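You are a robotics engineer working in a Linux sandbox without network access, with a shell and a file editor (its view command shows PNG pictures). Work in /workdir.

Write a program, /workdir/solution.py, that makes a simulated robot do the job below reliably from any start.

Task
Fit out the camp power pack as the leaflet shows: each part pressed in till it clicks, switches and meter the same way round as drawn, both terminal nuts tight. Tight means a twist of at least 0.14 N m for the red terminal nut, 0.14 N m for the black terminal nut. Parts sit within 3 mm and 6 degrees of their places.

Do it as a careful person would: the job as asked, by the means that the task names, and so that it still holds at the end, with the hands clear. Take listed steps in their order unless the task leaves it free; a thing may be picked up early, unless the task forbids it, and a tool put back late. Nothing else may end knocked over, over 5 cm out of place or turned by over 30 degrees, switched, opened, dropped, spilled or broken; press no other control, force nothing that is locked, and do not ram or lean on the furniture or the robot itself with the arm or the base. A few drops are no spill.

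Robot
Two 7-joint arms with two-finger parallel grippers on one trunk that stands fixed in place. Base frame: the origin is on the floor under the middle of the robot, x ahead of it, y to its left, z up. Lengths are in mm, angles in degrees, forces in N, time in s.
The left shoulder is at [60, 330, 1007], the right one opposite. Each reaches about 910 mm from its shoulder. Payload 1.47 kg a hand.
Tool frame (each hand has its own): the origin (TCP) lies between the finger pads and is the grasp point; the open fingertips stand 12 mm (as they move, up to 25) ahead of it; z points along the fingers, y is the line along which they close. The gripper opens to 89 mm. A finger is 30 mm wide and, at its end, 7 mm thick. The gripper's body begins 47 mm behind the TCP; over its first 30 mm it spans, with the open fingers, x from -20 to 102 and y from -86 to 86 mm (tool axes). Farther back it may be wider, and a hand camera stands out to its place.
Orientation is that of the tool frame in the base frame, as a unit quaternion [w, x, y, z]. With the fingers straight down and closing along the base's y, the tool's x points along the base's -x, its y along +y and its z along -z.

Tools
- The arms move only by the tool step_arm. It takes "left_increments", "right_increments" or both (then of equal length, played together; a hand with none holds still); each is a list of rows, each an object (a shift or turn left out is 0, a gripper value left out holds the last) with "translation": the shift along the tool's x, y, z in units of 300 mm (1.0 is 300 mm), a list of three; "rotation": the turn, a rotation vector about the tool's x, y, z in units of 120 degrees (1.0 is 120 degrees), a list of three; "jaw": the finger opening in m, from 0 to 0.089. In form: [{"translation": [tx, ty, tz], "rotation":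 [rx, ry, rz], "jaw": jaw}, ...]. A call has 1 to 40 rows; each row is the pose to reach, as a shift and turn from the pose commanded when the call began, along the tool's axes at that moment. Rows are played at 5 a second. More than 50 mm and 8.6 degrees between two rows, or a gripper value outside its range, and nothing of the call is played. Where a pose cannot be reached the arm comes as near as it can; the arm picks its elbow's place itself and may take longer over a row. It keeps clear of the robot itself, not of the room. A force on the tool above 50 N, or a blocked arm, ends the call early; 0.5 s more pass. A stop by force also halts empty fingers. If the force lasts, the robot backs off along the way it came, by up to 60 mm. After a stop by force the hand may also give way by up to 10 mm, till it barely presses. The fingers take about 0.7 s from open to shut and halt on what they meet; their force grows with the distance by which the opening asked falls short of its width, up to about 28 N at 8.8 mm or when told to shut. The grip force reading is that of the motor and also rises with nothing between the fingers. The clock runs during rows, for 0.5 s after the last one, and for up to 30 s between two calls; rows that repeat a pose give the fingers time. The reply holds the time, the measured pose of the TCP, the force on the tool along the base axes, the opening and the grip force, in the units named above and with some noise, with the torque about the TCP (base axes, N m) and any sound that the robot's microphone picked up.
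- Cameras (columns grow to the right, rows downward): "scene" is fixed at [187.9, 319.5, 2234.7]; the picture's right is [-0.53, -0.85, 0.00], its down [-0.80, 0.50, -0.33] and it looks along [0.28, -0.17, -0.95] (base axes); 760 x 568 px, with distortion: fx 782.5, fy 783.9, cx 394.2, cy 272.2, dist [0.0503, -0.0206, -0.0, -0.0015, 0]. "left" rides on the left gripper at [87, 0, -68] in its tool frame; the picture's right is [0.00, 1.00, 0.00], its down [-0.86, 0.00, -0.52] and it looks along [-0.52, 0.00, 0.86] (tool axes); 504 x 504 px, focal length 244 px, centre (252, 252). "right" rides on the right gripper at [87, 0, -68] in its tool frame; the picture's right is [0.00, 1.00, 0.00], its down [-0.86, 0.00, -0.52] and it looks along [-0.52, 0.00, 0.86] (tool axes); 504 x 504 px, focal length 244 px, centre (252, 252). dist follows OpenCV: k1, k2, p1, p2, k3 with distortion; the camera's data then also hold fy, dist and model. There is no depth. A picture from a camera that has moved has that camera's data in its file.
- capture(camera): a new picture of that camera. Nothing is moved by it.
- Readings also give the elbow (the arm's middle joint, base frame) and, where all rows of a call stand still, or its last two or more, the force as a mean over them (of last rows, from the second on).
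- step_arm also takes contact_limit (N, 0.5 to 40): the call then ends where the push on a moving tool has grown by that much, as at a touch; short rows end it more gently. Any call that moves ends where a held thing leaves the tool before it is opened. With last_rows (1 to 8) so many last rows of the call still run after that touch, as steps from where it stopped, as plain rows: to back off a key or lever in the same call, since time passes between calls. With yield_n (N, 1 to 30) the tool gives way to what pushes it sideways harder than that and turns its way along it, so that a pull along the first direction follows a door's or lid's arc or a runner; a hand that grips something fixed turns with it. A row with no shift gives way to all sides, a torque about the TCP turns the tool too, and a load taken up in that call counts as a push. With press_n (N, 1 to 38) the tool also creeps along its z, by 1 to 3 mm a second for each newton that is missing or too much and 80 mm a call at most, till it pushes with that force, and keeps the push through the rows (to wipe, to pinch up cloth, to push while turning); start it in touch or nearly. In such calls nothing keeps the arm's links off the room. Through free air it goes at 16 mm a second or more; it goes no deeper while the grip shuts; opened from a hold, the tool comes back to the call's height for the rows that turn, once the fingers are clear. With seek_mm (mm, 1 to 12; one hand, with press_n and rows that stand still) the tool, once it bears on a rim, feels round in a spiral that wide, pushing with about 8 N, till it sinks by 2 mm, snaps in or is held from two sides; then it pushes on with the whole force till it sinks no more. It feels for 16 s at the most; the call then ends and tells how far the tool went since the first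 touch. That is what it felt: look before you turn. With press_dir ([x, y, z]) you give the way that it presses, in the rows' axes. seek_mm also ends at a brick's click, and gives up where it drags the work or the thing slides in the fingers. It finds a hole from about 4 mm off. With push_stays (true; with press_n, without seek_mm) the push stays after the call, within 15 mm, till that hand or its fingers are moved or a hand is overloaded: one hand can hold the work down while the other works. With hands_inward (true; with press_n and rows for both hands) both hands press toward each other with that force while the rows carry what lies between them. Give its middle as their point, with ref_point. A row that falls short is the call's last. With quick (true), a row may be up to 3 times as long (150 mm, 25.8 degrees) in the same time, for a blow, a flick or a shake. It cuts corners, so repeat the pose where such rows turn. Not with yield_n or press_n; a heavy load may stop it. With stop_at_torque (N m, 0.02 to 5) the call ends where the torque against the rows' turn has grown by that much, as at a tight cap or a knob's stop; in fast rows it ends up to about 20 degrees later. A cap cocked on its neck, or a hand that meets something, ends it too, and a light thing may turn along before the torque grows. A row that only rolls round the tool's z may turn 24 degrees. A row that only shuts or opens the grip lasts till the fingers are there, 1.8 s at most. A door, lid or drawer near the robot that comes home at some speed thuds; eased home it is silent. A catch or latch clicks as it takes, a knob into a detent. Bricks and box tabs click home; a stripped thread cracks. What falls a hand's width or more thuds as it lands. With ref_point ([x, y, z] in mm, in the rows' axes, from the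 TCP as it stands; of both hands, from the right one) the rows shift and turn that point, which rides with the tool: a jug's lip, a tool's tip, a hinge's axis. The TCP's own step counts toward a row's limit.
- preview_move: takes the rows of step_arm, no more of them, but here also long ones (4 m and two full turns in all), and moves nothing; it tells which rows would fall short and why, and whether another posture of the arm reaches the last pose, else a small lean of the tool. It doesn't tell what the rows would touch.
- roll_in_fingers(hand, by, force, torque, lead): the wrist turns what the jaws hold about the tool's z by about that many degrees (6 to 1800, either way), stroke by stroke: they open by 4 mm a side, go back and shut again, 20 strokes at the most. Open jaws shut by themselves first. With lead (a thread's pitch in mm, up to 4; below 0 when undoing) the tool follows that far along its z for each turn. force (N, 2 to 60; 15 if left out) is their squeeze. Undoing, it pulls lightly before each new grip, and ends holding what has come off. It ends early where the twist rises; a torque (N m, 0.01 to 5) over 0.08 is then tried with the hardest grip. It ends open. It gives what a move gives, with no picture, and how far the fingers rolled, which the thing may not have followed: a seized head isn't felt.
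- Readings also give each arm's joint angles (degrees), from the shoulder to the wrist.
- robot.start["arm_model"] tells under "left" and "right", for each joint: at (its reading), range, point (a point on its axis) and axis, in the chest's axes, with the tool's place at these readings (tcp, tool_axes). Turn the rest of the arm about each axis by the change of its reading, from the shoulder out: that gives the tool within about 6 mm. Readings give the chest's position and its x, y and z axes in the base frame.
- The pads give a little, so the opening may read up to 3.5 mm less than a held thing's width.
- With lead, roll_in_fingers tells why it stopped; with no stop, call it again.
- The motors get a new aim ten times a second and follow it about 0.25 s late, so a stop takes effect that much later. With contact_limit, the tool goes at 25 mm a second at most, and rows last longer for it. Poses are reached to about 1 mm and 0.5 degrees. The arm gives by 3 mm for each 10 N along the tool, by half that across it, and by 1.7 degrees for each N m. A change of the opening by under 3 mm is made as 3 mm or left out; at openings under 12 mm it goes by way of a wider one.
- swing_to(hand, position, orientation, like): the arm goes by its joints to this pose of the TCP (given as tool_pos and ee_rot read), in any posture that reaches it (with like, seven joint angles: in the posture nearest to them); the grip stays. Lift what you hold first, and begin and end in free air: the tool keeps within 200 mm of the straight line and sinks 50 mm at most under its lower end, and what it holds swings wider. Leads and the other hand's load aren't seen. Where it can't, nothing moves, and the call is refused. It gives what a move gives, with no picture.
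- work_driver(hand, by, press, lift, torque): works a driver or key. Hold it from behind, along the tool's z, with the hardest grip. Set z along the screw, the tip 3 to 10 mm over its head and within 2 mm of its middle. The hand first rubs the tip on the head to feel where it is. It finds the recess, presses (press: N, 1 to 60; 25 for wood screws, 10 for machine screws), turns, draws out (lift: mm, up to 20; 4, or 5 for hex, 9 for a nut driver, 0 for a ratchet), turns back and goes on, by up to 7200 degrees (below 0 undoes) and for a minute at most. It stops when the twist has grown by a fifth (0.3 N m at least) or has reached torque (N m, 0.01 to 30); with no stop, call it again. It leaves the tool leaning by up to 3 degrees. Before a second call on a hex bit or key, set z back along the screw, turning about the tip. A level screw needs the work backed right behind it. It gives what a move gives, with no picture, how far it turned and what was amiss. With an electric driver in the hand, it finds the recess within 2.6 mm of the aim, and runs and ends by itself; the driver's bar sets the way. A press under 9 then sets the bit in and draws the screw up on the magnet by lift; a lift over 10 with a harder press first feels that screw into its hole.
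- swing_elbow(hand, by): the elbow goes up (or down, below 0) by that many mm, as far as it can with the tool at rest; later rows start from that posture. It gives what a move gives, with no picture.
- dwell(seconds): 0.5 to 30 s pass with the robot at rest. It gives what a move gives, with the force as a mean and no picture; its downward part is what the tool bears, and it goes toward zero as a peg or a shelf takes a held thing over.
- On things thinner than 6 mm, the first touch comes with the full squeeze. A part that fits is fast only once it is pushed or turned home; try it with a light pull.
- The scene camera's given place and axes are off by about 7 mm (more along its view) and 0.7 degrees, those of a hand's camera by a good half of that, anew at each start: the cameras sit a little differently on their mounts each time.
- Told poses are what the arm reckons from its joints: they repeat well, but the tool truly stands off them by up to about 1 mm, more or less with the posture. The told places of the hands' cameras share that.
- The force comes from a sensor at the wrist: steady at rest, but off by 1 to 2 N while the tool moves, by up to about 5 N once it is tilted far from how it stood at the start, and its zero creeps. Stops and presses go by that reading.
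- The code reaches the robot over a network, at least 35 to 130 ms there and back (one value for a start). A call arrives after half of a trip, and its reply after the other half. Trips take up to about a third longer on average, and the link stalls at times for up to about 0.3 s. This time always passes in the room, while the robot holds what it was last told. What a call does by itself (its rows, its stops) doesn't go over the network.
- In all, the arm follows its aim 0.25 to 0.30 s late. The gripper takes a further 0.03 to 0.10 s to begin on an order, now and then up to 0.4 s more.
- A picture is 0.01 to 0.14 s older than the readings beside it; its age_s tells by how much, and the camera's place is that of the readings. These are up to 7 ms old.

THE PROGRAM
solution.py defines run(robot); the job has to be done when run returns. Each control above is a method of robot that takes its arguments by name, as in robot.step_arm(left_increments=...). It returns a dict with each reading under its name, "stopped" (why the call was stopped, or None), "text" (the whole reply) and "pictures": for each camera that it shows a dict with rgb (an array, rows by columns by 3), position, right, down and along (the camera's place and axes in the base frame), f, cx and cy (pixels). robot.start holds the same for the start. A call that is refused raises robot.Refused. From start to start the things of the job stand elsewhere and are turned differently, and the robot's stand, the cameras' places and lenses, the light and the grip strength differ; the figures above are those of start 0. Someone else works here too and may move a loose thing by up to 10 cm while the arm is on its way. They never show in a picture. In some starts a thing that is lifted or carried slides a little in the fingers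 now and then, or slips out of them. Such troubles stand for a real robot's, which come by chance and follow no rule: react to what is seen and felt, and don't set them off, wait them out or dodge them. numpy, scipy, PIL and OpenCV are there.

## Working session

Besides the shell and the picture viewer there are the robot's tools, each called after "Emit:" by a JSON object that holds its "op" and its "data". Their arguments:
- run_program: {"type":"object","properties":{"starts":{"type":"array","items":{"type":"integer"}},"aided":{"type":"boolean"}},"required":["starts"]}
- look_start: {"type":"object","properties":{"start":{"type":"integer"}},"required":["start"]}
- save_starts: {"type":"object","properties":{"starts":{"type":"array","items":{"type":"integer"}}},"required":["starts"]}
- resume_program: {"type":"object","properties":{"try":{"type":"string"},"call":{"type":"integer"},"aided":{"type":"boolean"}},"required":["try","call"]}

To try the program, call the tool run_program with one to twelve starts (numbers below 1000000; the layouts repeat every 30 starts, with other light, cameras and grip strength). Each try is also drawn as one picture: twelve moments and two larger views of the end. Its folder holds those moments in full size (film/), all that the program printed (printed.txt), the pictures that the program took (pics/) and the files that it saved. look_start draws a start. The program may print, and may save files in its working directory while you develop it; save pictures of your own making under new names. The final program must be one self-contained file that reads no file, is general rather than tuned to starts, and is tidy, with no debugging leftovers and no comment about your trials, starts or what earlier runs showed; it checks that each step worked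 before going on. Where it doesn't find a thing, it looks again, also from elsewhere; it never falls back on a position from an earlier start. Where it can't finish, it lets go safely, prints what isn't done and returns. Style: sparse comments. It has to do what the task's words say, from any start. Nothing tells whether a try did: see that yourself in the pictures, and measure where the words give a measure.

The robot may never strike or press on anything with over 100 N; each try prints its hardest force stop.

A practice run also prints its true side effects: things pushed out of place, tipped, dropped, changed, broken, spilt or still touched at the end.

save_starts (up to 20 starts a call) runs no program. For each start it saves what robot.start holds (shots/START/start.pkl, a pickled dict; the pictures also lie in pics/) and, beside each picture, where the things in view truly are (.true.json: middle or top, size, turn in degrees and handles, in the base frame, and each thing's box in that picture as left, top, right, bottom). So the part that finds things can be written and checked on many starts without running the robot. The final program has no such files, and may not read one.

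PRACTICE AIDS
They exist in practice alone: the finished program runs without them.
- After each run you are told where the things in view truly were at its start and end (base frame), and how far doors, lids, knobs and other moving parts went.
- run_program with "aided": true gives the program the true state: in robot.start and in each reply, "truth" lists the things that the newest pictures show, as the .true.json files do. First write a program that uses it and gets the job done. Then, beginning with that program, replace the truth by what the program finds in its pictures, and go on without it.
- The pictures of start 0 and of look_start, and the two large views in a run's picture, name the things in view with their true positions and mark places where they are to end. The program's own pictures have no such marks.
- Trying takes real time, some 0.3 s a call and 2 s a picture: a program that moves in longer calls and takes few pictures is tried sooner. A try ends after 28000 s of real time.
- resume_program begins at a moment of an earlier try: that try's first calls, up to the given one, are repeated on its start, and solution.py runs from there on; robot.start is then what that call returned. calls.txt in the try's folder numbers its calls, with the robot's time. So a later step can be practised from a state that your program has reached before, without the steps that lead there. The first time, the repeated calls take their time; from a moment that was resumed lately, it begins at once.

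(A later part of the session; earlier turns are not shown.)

```bash
mkdir -p /workdir/dev; cd /workdir; cat > dev/geo.py <<'E'
import numpy as np, cv2, pickle, json
def ray(cam,uv):
    uv=np.atleast_2d(np.asarray(uv,float))
    K=np.array([[cam['f'],0,cam['cx']],[0,cam.get('fy',cam['f']),cam['cy']],[0,0,1.]])
    d=np.asarray(cam.get('dist',np.zeros(5)),float)
    n=cv2.undistortPoints(uv.reshape(-1,1,2),K,d).reshape(-1,2)
    return n[:,:1]*np.array(cam['right'])+n[:,1:]*np.array(cam['down'])+np.array(cam['along'])
def onz(cam,uv,z):
    r=ray(cam,uv); p=np.array(cam['position'])
    return p+r*((z-p[2])/r[:,2])[:,None]
def start(s): return pickle.load(open(f'/workdir/shots/{s}/start.pkl','rb'))
def truth(s):
    seen={}
    for c in ('scene','left','right'):
        for t in json.load(open(f'/workdir/shots/{s}/pics/000_{c}.true.json'))['things']:
            seen[(t['name'],tuple(t['centre']))]=t
    return list(seen.values())
E
cd dev; python3 -c "
from geo import *
c=start(0)['pictures']['scene']
print(onz(c,[(220,207),(411,149)],740))
for z in (900,950,1000): print(onz(c,[(168,76),(388,14)],z))
for z in (780,800,820): print(onz(c,[(190+383/3,40+582/3),(190+795/3,40+350/3),(190+962/3,40+592/3)],z))
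for s in range(30):
    st=start(s); print(s,[ (k,v.get('model'),np.round(v.get('dist',0),3),v['f']) for k,v in st['pictures'].items()])
"
```

```text
[[ 938.20961767  279.40336729  740.        ]
 [ 843.85411154 -129.10388339  740.        ]]
[[1157.93083766  239.40559624  900.        ]
 [1055.44900815 -203.48166063  900.        ]]
[[1121.59192863  242.4060609   950.        ]
 [1022.94923262 -183.88992988  950.        ]]
[[1085.2530196   245.40652557 1000.        ]
 [ 990.44945708 -164.29819913 1000.        ]]
[[ 764.06096841  142.48837562  780.        ]
 [ 763.35120339 -185.09396331  780.        ]
 [ 555.01295115 -181.43226702  780.        ]]
[[ 756.13959674  144.92202688  800.        ]
 [ 755.43958996 -178.15653342  800.        ]
 [ 549.96568434 -174.5451801   800.        ]]
[[ 748.21822507  147.35567814  820.        ]
 [ 747.52797652 -171.21910352  820.        ]
 [ 544.91841754 -167.65809318  820.        ]]
0 [('scene', 'radial', array([ 0.05 , -0.021, -0.   , -0.002,  0.   ]), 782.5), ('right', None, np.int64(0), 244.3), ('left', None, np.int64(0), 244.3)]
1 [('scene', 'radial', array([ 0.05 , -0.021, -0.   , -0.002,  0.   ]), 654.3), ('right', None, np.int64(0), 244.3), ('left', None, np.int64(0), 244.3)]
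2 [('scene', 'radial', array([ 0.05 , -0.021, -0.   , -0.002,  0.   ]), 600.9), ('right', None, np.int64(0), 244.3), ('left', None, np.int64(0), 244.3)]
3 [('scene', 'radial', array([ 0.05 , -0.021, -0.   , -0.002,  0.   ]), 601.4), ('right', None, np.int64(0), 244.3), ('left', None, np.int64(0), 244.3)]
4 [('scene', 'radial', array([ 0.05 , -0.021, -0.   , -0.002,  0.   ]), 424.0), ('right', None, np.int64(0), 244.3), ('left', None, np.int64(0), 244.3)]
5 [('scene', 'radial', array([ 0.05 , -0.021, -0.   , -0.002,  0.   ]), 649.4), ('right', None, np.int64(0), 244.3), ('left', None, np.int64(0), 244.3)]
6 [('scene', 'radial', array([ 0.05 , -0.021, -0.   , -0.002,  0.   ]), 782.5), ('right', None, np.int64(0), 244.3), ('left', None, np.int64(0), 244.3)]
7 [('scene', 'radial', array([ 0.05 , -0.021, -0.   , -0.002,  0.   ]), 552.0), ('right', None, np.int64(0), 244.3), ('left', None, np.int64(0), 244.3)]
8 [('scene', 'radial', array([ 0.05 , -0.021, -0.   , -0.002,  0.   ]), 705.0), ('right', None, np.int64(0), 244.3), ('left', None, np.int64(0), 244.3)]
9 [('scene', 'radial', array([ 0.05 , -0.021, -0.   , -0.002,  0.   ]), 502.2), ('right', None, np.int64(0), 244.3), ('left', None, np.int64(0), 244.3)]
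10 [('scene', 'radial', array([ 0.05 , -0.021, -0.   , -0.002,  0.   ]), 579.4), ('right', None, np.int64(0), 244.3), ('left', None, np.int64(0), 244.3)]
11 [('scene', 'radial', array([ 0.05 , -0.021, -0.   , -0.002,  0.   ]), 782.5), ('right', None, np.int64(0), 244.3), ('left', None, np.int64(0), 244.3)]
12 [('scene', 'radial', array([ 0.05 , -0.021, -0.   , -0.002,  0.   ]), 597.1), ('right', None, np.int64(0), 244.3), ('left', None, np.int64(0), 244.3)]
13 [('scene', 'radial', array([ 0.05 , -0.021, -0.   , -0.002,  0.   ]), 624.4), ('right', None, np.int64(0), 244.3), ('left', None, np.int64(0), 244.3)]
14 [('scene', 'radial', array([ 0.05 , -0.021, -0.   , -0.002,  0.   ]), 687.4), ('right', None, np.int64(0), 244.3), ('left', None, np.int64(0), 244.3)]
15 [('scene', 'radial', array([ 0.05 , -0.021, -0.   , -0.002,  0.   ]), 689.6), ('right', None, np.int64(0), 244.3), ('left', None, np.int64(0), 244.3)]
16 [('scene', 'radial', array([ 0.05 , -0.021, -0.   , -0.002,  0.   ]), 554.1), ('right', None, np.int64(0), 244.3), ('left', None, np.int64(0), 244.3)]
17 [('scene', 'radial', array([ 0.05 , -0.021, -0.   , -0.002,  0.   ]), 610.7), ('right', None, np.int64(0), 244.3), ('left', None, np.int64(0), 244.3)]
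18 [('scene', 'radial', array([ 0.05 , -0.021, -0.   , -0.002,  0.   ]), 743.8), ('right', None, np.int64(0), 244.3), ('left', None, np.int64(0), 244.3)]
19 [('scene', 'radial', array([ 0.05 , -0.021, -0.   , -0.002,  0.   ]), 570.0), ('right', None, np.int64(0), 244.3), ('left', None, np.int64(0), 244.3)]
20 [('scene', 'radial', array([ 0.05 , -0.021, -0.   , -0.002,  0.   ]), 574.2), ('right', None, np.int64(0), 244.3), ('left', None, np.int64(0), 244.3)]
21 [('scene', 'radial', array([ 0.05 , -0.021, -0.   , -0.002,  0.   ]), 660.7), ('right', None, np.int64(0), 244.3), ('left', None, np.int64(0), 244.3)]
22 [('scene', 'radial', array([ 0.05 , -0.021, -0.   , -0.002,  0.   ]), 623.7), ('right', None, np.int64(0), 244.3), ('left', None, np.int64(0), 244.3)]
23 [('scene', 'radial', array([ 0.05 , -0.021, -0.   , -0.002,  0.   ]), 752.2), ('right', None, np.int64(0), 244.3), ('left', None, np.int64(0), 244.3)]
24 [('scene', 'radial', array([ 0.05 , -0.021, -0.   , -0.002,  0.   ]), 491.1), ('right', None, np.int64(0), 244.3), ('left', None, np.int64(0), 244.3)]
25 [('scene', 'radial', array([ 0.05 , -0.021, -0.   , -0.002,  0.   ]), 782.5), ('right', None, np.int64(0), 244.3), ('left', None, np.int64(0), 244.3)]
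26 [('scene', 'radial', array([ 0.05 , -0.021, -0.   , -0.002,  0.   ]), 690.2), ('right', None, np.int64(0), 244.3), ('left', None, np.int64(0), 244.3)]
27 [('scene', 'radial', array([ 0.05 , -0.021, -0.   , -0.002,  0.   ]), 534.9), ('right', None, np.int64(0), 244.3), ('left', None, np.int64(0), 244.3)]
28 [('scene', 'radial', array([ 0.05 , -0.021, -0.   , -0.002,  0.   ]), 782.5), ('right', None, np.int64(0), 244.3), ('left', None, np.int64(0), 244.3)]
29 [('scene', 'radial', array([ 0.05 , -0.021, -0.   , -0.002,  0.   ]), 761.2), ('right', None, np.int64(0), 244.3), ('left', None, np.int64(0), 244.3)]
```

```bash
cd /workdir; cat > dev/lib0.py <<'E'
import numpy as np, cv2, pickle, time
from scipy.spatial.transform import Rotation as Rot
def unit(v):
    v=np.asarray(v,float); return v/np.linalg.norm(v)
def rv(axis,deg): return Rot.from_rotvec(unit(axis)*np.radians(deg)).as_matrix()
def qmat(q): return Rot.from_quat([q[1],q[2],q[3],q[0]]).as_matrix()
def mquat(R):
    q=Rot.from_matrix(R).as_quat(); return [float(q[3]),float(q[0]),float(q[1]),float(q[2])]
DOWN=np.diag([-1.,1,-1])
CAMP=np.array([87,0,-68.]); CAMR=np.array([[0,1,0],[-.857,0,-.515],[-.515,0,.857]]).T
class Bot:
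    def __init__(s,robot):
        s.r=robot; s.last=dict(robot.start); s.n=0; s.log=[]
    def up(s,rep):
        s.last.update(rep); return rep
    def pose(s,h): return np.array(s.last[h+'_tool_pos'],float),qmat(s.last[h+'_ee_rot'])
    def rows(s,h,p,R,jaw=None,step=45,ang=8):
        p0,R0=s.pose(h); d=R0.T@(np.asarray(p,float)-p0); w=Rot.from_matrix(R0.T@R).as_rotvec(degrees=True)
        n=max(1,int(np.ceil(max(np.linalg.norm(d)/step,np.linalg.norm(w)/ang))))
        rows=[]
        for i in range(1,n+1):
            r={'translation':(d*i/n/300).tolist(),'rotation':(w*i/n/120).tolist()}
            if jaw is not None: r['jaw']=jaw/1000
            rows.append(r)
        return rows
    def go(s,h,p,R,jaw=None,step=45,ang=8,hold=0,**kw):
        rows=s.rows(h,p,R,jaw,step,ang)
        rows+= [rows[-1]]*hold
        rep=s.up(s.r.step_arm(**{h+'_increments':rows[:40]},**kw))
        q,Q=s.pose(h)
        print(h,'go',np.round(p,1),'err',np.round(q-p,1),np.round(Rot.from_matrix(Q@R.T).as_rotvec(degrees=True),1),rep['stopped'],'t',rep['time_s'],'J',rep[h+'_joint angles'],list(rep['pictures']) if rep.get('pictures') else None)
        return rep
    def shot(s,c,tag=''):
        rep=s.r.capture(camera=c); pic=rep['pictures'][c]
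        s.log.append((tag,c,pic,{k:v for k,v in s.last.items() if k not in('pictures',)}))
        return pic
    def lookat(s,h,target,along,dist,right=(0,1,0),**kw):
        a=unit(along); r=unit(np.asarray(right,float)-a*np.dot(right,a)); C=np.column_stack([r,np.cross(a,r),a])
        R=C@CAMR.T; u,_,vt=np.linalg.svd(R); R=u@vt
        return s.go(h,np.asarray(target,float)-a*dist-R@CAMP,R,**kw)
    def save(s): pickle.dump(s.log,open('log.pkl','wb'))
E
cat > dev/ex1.py <<'E'
def run(robot):
    b=Bot(robot)
    print({k:type(v) for k,v in robot.start.items()})
    BL=np.array([938,279,740.]); BR=np.array([844,-129,740.]); TL=np.array([1110,243,965.])
    ex=BR-BL; ey=TL-BL; n=unit(np.cross(ex,ey))
    print(n)
    rep=b.go('right',[400,-450,1050],DOWN)
    print(rep['text'])
    print(rep.keys())
    for u,v in [(.5,.6),(.2,.3),(.2,.62),(.2,.9),(.5,.9),(.5,.6),(.5,.3)]:
        d=300 if not b.log else 170
        b.lookat('left',BL+u*ex+v*ey+unit(ey)*35,-n,d,right=-unit(ex))
        b.shot('left','leaf')
    b.go('left',[500,200,1000],DOWN)
    b.go('left',[400,450,1050],DOWN)
    b.go('right',[500,-200,1000],DOWN)
    for u,v in [(.8,.3),(.8,.62),(.8,.9),(.87,.15),(.62,.15)]:
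        b.lookat('right',BL+u*ex+v*ey+unit(ey)*35,-n,170 if v>.2 else 160,right=-unit(ex))
        b.shot('right','leaf')
    b.go('right',[600,-100,1000],DOWN)
    for t,d in [((680,-10,800),260),((720,-90,800),160),((720,60,800),160),((620,60,800),160),((620,-90,800),160)]:
        b.lookat('right',t,(0,0,-1),d)
        b.shot('right','pack')
    b.shot('scene')
    b.save()
E
cat dev/lib0.py dev/ex1.py > solution.py
```

```text
(no output)
```

Emit:
{"op": "run_program", "data": {"starts": [0], "aided": true}}

```text
start 0: the program ran to its end; ended at 31 s after 40 calls; force stops 0; side effects: none; picture: runs/004_start0/film.png
truly, at the start (base frame, mm): yellow blade fuse middle [653.0, 446.0, 744.0], turned -6.0 degrees; yellow blade fuse middle [680.0, 362.0, 744.0], turned -27.0 degrees; green blade fuse middle [480.0, 46.0, 744.0], turned -78.0 degrees; orange blade fuse middle [492.0, 236.0, 744.0], turned 95.0 degrees; red blade fuse middle [488.0, 108.0, 744.0], turned -43.0 degrees; blue blade fuse middle [513.0, 514.0, 744.0], turned 107.0 degrees; blue switch module middle [659.0, 294.0, 751.0], turned 173.0 degrees; yellow switch module middle [477.0, 396.0, 751.0], turned -113.0 degrees; green switch module middle [481.0, -80.0, 751.0], turned -16.0 degrees; red switch module middle [475.0, 318.0, 751.0], turned -152.0 degrees; lighter outlet middle [851.0, -476.0, 754.0], turned 3.0 degrees; lighter outlet middle [671.0, -481.0, 754.0], turned -68.0 degrees; usb outlet middle [515.0, -213.0, 754.0], turned -7.0 degrees; volt meter middle [565.0, -342.0, 754.0], turned 39.0 degrees; grey relay middle [674.0, -242.0, 754.0], turned -45.0 degrees; grey relay middle [754.0, -232.0, 754.0], turned 78.0 degrees
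truly, at the end (base frame, mm): yellow blade fuse middle [653.0, 446.0, 744.0], turned -6.0 degrees; yellow blade fuse middle [680.0, 362.0, 744.0], turned -27.0 degrees; green blade fuse middle [480.0, 46.0, 744.0], turned -78.0 degrees; orange blade fuse middle [492.0, 236.0, 744.0], turned 95.0 degrees; red blade fuse middle [488.0, 108.0, 744.0], turned -43.0 degrees; blue switch module middle [659.0, 294.0, 751.0], turned 173.0 degrees; yellow switch module middle [477.0, 396.0, 751.0], turned -113.0 degrees; green switch module middle [481.0, -80.0, 751.0], turned -16.0 degrees; red switch module middle [475.0, 318.0, 751.0], turned -152.0 degrees; lighter outlet middle [851.0, -476.0, 754.0], turned 3.0 degrees; lighter outlet middle [671.0, -481.0, 754.0], turned -68.0 degrees; usb outlet middle [515.0, -213.0, 754.0], turned -7.0 degrees; volt meter middle [565.0, -342.0, 754.0], turned 39.0 degrees; grey relay middle [674.0, -242.0, 754.0], turned -45.0 degrees; grey relay middle [754.0, -232.0, 754.0], turned 78.0 degrees; red terminal nut middle [613.0, -427.0, 749.0], turned 97.0 degrees
6 5.5 3.3] None t 6.7 J [20.1, 56.5, -9.3, 24.2, 6.6, 84.1, -173.3] None
left go [1067.4  167.  1042.4] err [-303.9  -57.8   -2.6] [0.6 5.5 3.3] None t 7.5 J [20.1, 56.6, -9.3, 24.2, 6.6, 84.1, -173.3] None
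left go [1039.2   44.6 1042.4] err [-275.2   65.6   -3.8] [0.7 5.6 3.4] None t 8.3 J [20.0, 56.8, -9.3, 24.0, 6.6, 84.1, -173.4] None
left go [987.6  55.4 974.9] err [-221.7   53.7   62.9] [0.4 5.2 3.4] None t 9.1 J [19.9, 57.2, -9.1, 23.5, 6.6, 83.8, -173.3] None
left go [936.   66.2 907.4] err [-168.8   43.2  129.2] [0.4 5.2 3.4] None t 9.9 J [19.9, 57.0, -9.2, 24.3, 6.6, 83.2, -173.4] None
left go [ 500  200 1000] err [-0.7  0.3 -0.2] [ 0.3 -0.1 -0.1] None t 12.4 J [25.7, -3.4, -8.9, 115.3, -0.9, 68.0, -162.9] None
left go [ 400  450 1050] err [ 0.8 -0.5 -0.4] [-0.1  0.  -0.1] None t 15.1 J [41.0, -36.5, -45.3, 124.4, -25.1, 83.7, -175.2] None
right go [ 500 -200 1000] err [-0.5  0.5 -0.6] [-0.1  0.1  0.2] None t 17.2 J [83.1, -7.5, -63.6, 115.0, -7.3, 68.6, -157.9] None
right go [907.8 -56.2 907.4] err [-123.9  -45.3   28.2] [0.8 6.2 3.5] None t 19.9 J [25.0, 70.5, -36.0, 18.1, 27.5, 81.3, -156.0] None
right go [962.9 -67.8 979.4] err [-177.6  -34.2  -43.3] [0.9 6.1 3.7] None t 20.9 J [25.8, 69.3, -35.9, 20.6, 27.2, 80.1, -156.5] None
right go [1011.   -77.8 1042.4] err [-225.6  -24.2 -106.3] [0.9 6.1 3.7] None t 21.8 J [25.8, 69.4, -35.9, 20.5, 27.2, 80.1, -156.5] None
right go [883.1 -81.2 867.5] err [-96.5 -21.3  67.3] [1.  5.9 3.6] None t 22.8 J [26.3, 68.7, -35.5, 22.4, 26.7, 79.0, -156.8] None
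right go [906.6  20.8 867.5] err [-119.9 -122.4   66.8] [1.1 5.8 3.7] None t 23.6 J [26.8, 67.7, -34.5, 24.3, 25.7, 77.9, -156.9] None
right go [ 600 -100 1000] err [ 0.   0.3 -0.4] [ 0.1 -0.2 -0.2] None t 25.6 J [57.2, 28.8, -45.9, 81.9, 20.8, 77.8, -169.2] None
right go [719.5 -10.  956.9] err [-78.2 -58.2  27.3] [ -0.2 -20.3  -0.2] None t 26.9 J [30.1, 59.2, -33.5, 25.4, 31.7, 109.3, -162.8] None
right go [759.5 -90.  856.9] err [-118.2   21.8  126.3] [ -0.2 -20.2  -0.2] None t 27.8 J [30.1, 59.2, -33.4, 25.4, 31.7, 109.3, -162.8] None
right go [759.5  60.  856.9] err [-117.7 -128.   125. ] [ -0.2 -20.2  -0.2] None t 28.8 J [27.8, 62.1, -32.1, 19.3, 32.0, 111.5, -161.3] None
right go [659.5  60.  856.9] err [ -18.4 -127.3  124.2] [ -0.1 -20.   -0.1] None t 29.7 J [29.0, 60.8, -32.8, 22.4, 31.9, 110.4, -162.1] None
right go [659.5 -90.  856.9] err [-18.1  20.1 114. ] [ -0.  -18.8  -0.1] None t 30.9 J [28.7, 61.5, -32.4, 22.8, 32.0, 110.3, -162.5] None
```

```bash
cd /workdir; ls runs/004_start0 runs/004_start0/*/; head -50 runs/004_start0/printed.txt; head -20 runs/004_start0/calls.txt
```

```text
runs/004_start0:
calls.txt
film
film.png
log.pkl
pics
printed.txt
solution.py

runs/004_start0/film/:
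00_0s.png
01_6s.png
02_6s.png
03_12s.png
04_20s.png
05_20s.png
06_26s.png
07_26s.png
08_31s.png
09_31s.png
10_31s.png
11_31s.png

runs/004_start0/pics/:
000_left.json
000_left.png
000_right.json
000_right.png
000_scene.json
000_scene.png
003_left.json
003_left.png
006_left.json
006_left.png
008_left.json
008_left.png
010_left.json
010_left.png
012_left.json
012_left.png
014_left.json
014_left.png
016_left.json
016_left.png
023_right.json
023_right.png
025_right.json
025_right.png
027_right.json
027_right.png
029_right.json
029_right.png
031_right.json
031_right.png
035_right.json
035_right.png
037_right.json
037_right.png
039_right.json
039_right.png
041_right.json
041_right.png
044_right.json
044_right.png
045_scene.json
045_scene.png
{'stopped': <class 'NoneType'>, 'text': <class 'str'>, 'time_s': <class 'float'>, 'left_tool_pos': <class 'list'>, 'left_ee_rot': <class 'list'>, 'left_ft_force': <class 'list'>, 'left_wrist_torque': <class 'list'>, 'left_opening': <class 'float'>, 'left_gripper_force': <class 'float'>, 'left_joint angles': <class 'list'>, 'left_elbow': <class 'list'>, 'right_tool_pos': <class 'list'>, 'right_ee_rot': <class 'list'>, 'right_ft_force': <class 'list'>, 'right_wrist_torque': <class 'list'>, 'right_opening': <class 'float'>, 'right_gripper_force': <class 'float'>, 'right_joint angles': <class 'list'>, 'right_elbow': <class 'list'>, 'chest position': <class 'list'>, 'chest axes': <class 'list'>, 'truth': <class 'list'>, 'pictures': <class 'dict'>, 'arm_model': <class 'dict'>}
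[-0.76805601  0.17695408  0.6154488 ]
right go [ 400 -450 1050] err [0.1 0.5 0.3] [ 0.2 -0.1  0. ] None t 2.2 J [53.7, -45.8, -51.0, 123.4, -33.6, 89.4, -166.8] None
time_s: 2.2
left_tool_pos: [425.1, 182.9, 1015.5]
left_ee_rot: [0.0, -0.002, 1.0, 0.0]
left_ft_force: [0.2, 0.2, 0.0]
left_wrist_torque: [-0.02, 0.02, 0.0]
left_opening: 88.8
left_gripper_force: 0.2
left_joint angles: [38.6, -16.7, -14.8, 125.5, -4.5, 70.8, -153.9]
left_elbow: [39.8, 363.1, 1302.0]
right_tool_pos: [400.1, -449.5, 1050.3]
right_ee_rot: [0.001, 0.0, 1.0, 0.002]
right_ft_force: [-0.2, 0.4, 0.4]
right_wrist_torque: [-0.03, -0.03, 0.0]
right_opening: 88.8
right_gripper_force: 0.1
right_joint angles: [53.7, -45.8, -51.0, 123.4, -33.6, 89.4, -166.8]
right_elbow: [-17.8, -505.1, 1235.0]
right joints allow a turn about the tool's z of: [360.0, -50.0]
chest position: [-0.1, 0.5, 1007.2]
chest axes: [[1.0, 0.0, 0.0], [0.0, 1.0, -0.0001], [0.0, 0.0001, 1.0]]
dict_keys(['stopped', 'text', 'time_s', 'left_tool_pos', 'left_ee_rot', 'left_ft_force', 'left_wrist_torque', 'left_opening', 'left_gripper_force', 'left_joint angles', 'left_elbow', 'right_tool_pos', 'right_ee_rot', 'right_ft_force', 'right_wrist_torque', 'right_opening', 'right_gripper_force', 'right_joint angles', 'right_elbow', "right joints allow a turn about the tool's z of", 'chest position', 'chest axes', 'truth', 'pictures'])
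left go [ 887.8   78.4 1054.9] err [-127.7   28.1  -12. ] [0.7 5.7 3.4] None t 4.9 J [20.7, 56.5, -10.9, 23.7, 7.9, 84.9, -173.3] None
left go [964.2 188.6 907.4] err [-202.3  -81.1  133.2] [0.7 5.7 3.4] None t 5.7 J [20.5, 57.0, -10.8, 23.2, 7.9, 84.8, -173.3] None
left go [1019.3  177.   979.4] err [-256.   -67.9   60.7] [0.6 5.5 3.3] None t 6.7 J [20.1, 56.5, -9.3, 24.2, 6.6, 84.1, -173.3] None
left go [1067.4  167.  1042.4] err [-303.9  -57.8   -2.6] [0.6 5.5 3.3] None t 7.5 J [20.1, 56.6, -9.3, 24.2, 6.6, 84.1, -173.3] None
left go [1039.2   44.6 1042.4] err [-275.2   65.6   -3.8] [0.7 5.6 3.4] None t 8.3 J [20.0, 56.8, -9.3, 24.0, 6.6, 84.1, -173.4] None
left go [987.6  55.4 974.9] err [-221.7   53.7   62.9] [0.4 5.2 3.4] None t 9.1 J [19.9, 57.2, -9.1, 23.5, 6.6, 83.8, -173.3] None
left go [936.   66.2 907.4] err [-168.8   43.2  129.2] [0.4 5.2 3.4] None t 9.9 J [19.9, 57.0, -9.2, 24.3, 6.6, 83.2, -173.4] None
left go [ 500  200 1000] err [-0.7  0.3 -0.2] [ 0.3 -0.1 -0.1] None t 12.4 J [25.7, -3.4, -8.9, 115.3, -0.9, 68.0, -162.9] None
left go [ 400  450 1050] err [ 0.8 -0.5 -0.4] [-0.1  0.  -0.1] None t 15.1 J [41.0, -36.5, -45.3, 124.4, -25.1, 83.7, -175.2] None
right go [ 500 -200 1000] err [-0.5  0.5 -0.6] [-0.1  0.1  0.2] None t 17.2 J [83.1, -7.5, -63.6, 115.0, -7.3, 68.6, -157.9] None
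right go [907.8 -56.2 907.4] err [-123.9  -45.3   28.2] [0.8 6.2 3.5] None t 19.9 J [25.0, 70.5, -36.0, 18.1, 27.5, 81.3, -156.0] None
right go [962.9 -67.8 979.4] err [-177.6  -34.2  -43.3] [0.9 6.1 3.7] None t 20.9 J [25.8, 69.3, -35.9, 20.6, 27.2, 80.1, -156.5] None
right go [1011.   -77.8 1042.4] err [-225.6  -24.2 -106.3] [0.9 6.1 3.7] None t 21.8 J [25.8, 69.4, -35.9, 20.5, 27.2, 80.1, -156.5] None
right go [883.1 -81.2 867.5] err [-96.5 -21.3  67.3] [1.  5.9 3.6] None t 22.8 J [26.3, 68.7, -35.5, 22.4, 26.7, 79.0, -156.8] None
right go [906.6  20.8 867.5] err [-119.9 -122.4   66.8] [1.1 5.8 3.7] None t 23.6 J [26.8, 67.7, -34.5, 24.3, 25.7, 77.9, -156.9] None
right go [ 600 -100 1000] err [ 0.   0.3 -0.4] [ 0.1 -0.2 -0.2] None t 25.6 J [57.2, 28.8, -45.9, 81.9, 20.8, 77.8, -169.2] None
right go [719.5 -10.  956.9] err [-78.2 -58.2  27.3] [ -0.2 -20.3  -0.2] None t 26.9 J [30.1, 59.2, -33.5, 25.4, 31.7, 109.3, -162.8] None
right go [759.5 -90.  856.9] err [-118.2   21.8  126.3] [ -0.2 -20.2  -0.2] None t 27.8 J [30.1, 59.2, -33.4, 25.4, 31.7, 109.3, -162.8] None
right go [759.5  60.  856.9] err [-117.7 -128.   125. ] [ -0.2 -20.2  -0.2] None t 28.8 J [27.8, 62.1, -32.1, 19.3, 32.0, 111.5, -161.3] None
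right go [659.5  60.  856.9] err [ -18.4 -127.3  124.2] [ -0.1 -20.   -0.1] None t 29.7 J [29.0, 60.8, -32.8, 22.4, 31.9, 110.4, -162.1] None
right go [659.5 -90.  856.9] err [-18.1  20.1 114. ] [ -0.  -18.8  -0.1] None t 30.9 J [28.7, 61.5, -32.4, 22.8, 32.0, 110.3, -162.5] None
1 2.2 s step_arm
2 4.9 s step_arm
3 5.0 s capture
4 5.7 s step_arm
5 5.8 s capture
6 6.7 s step_arm
7 6.7 s capture
8 7.5 s step_arm
9 7.5 s capture
10 8.3 s step_arm
11 8.3 s capture
12 9.1 s step_arm
13 9.2 s capture
14 9.9 s step_arm
15 10.0 s capture
16 12.4 s step_arm
17 15.1 s step_arm
18 17.2 s step_arm
19 19.9 s step_arm
20 19.9 s capture
```

View /workdir/runs/004_start0/film.png

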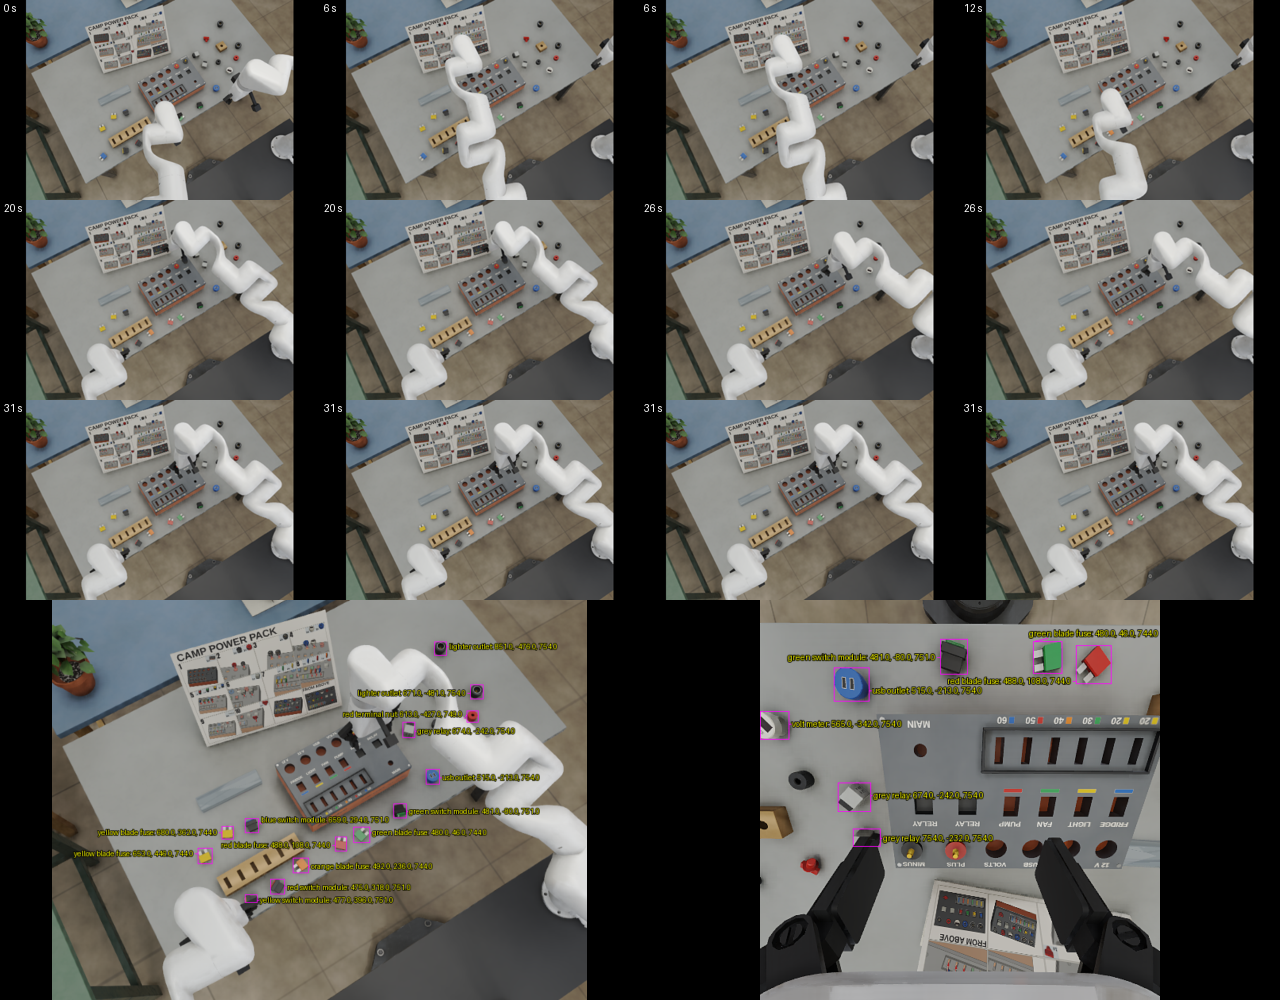

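```bash
cd /workdir; python3 -c "
import cv2,numpy as np
a=[cv2.rotate(cv2.resize(cv2.imread(f'runs/004_start0/pics/{n}.png'),None,fx=2,fy=2,interpolation=cv2.INTER_CUBIC),cv2.ROTATE_180) for n in ('003_left','023_right')]
cv2.imwrite('/tmp/a.png',np.hstack(a))
cv2.imwrite('/tmp/b.png',cv2.rotate(cv2.resize(cv2.imread(f'runs/004_start0/pics/044_right.png'),None,fx=3,fy=3,interpolation=cv2.INTER_CUBIC),cv2.ROTATE_180))
ims=[cv2.resize(cv2.imread(f'shots/{i}/pics/000_left.png'),(336,336),interpolation=cv2.INTER_AREA) for i in range(30)]
cv2.imwrite('/tmp/c.png',np.vstack([np.hstack(ims[i*6:i*6+6]) for i in range(5)]))
"
```

```text
(no output)
```

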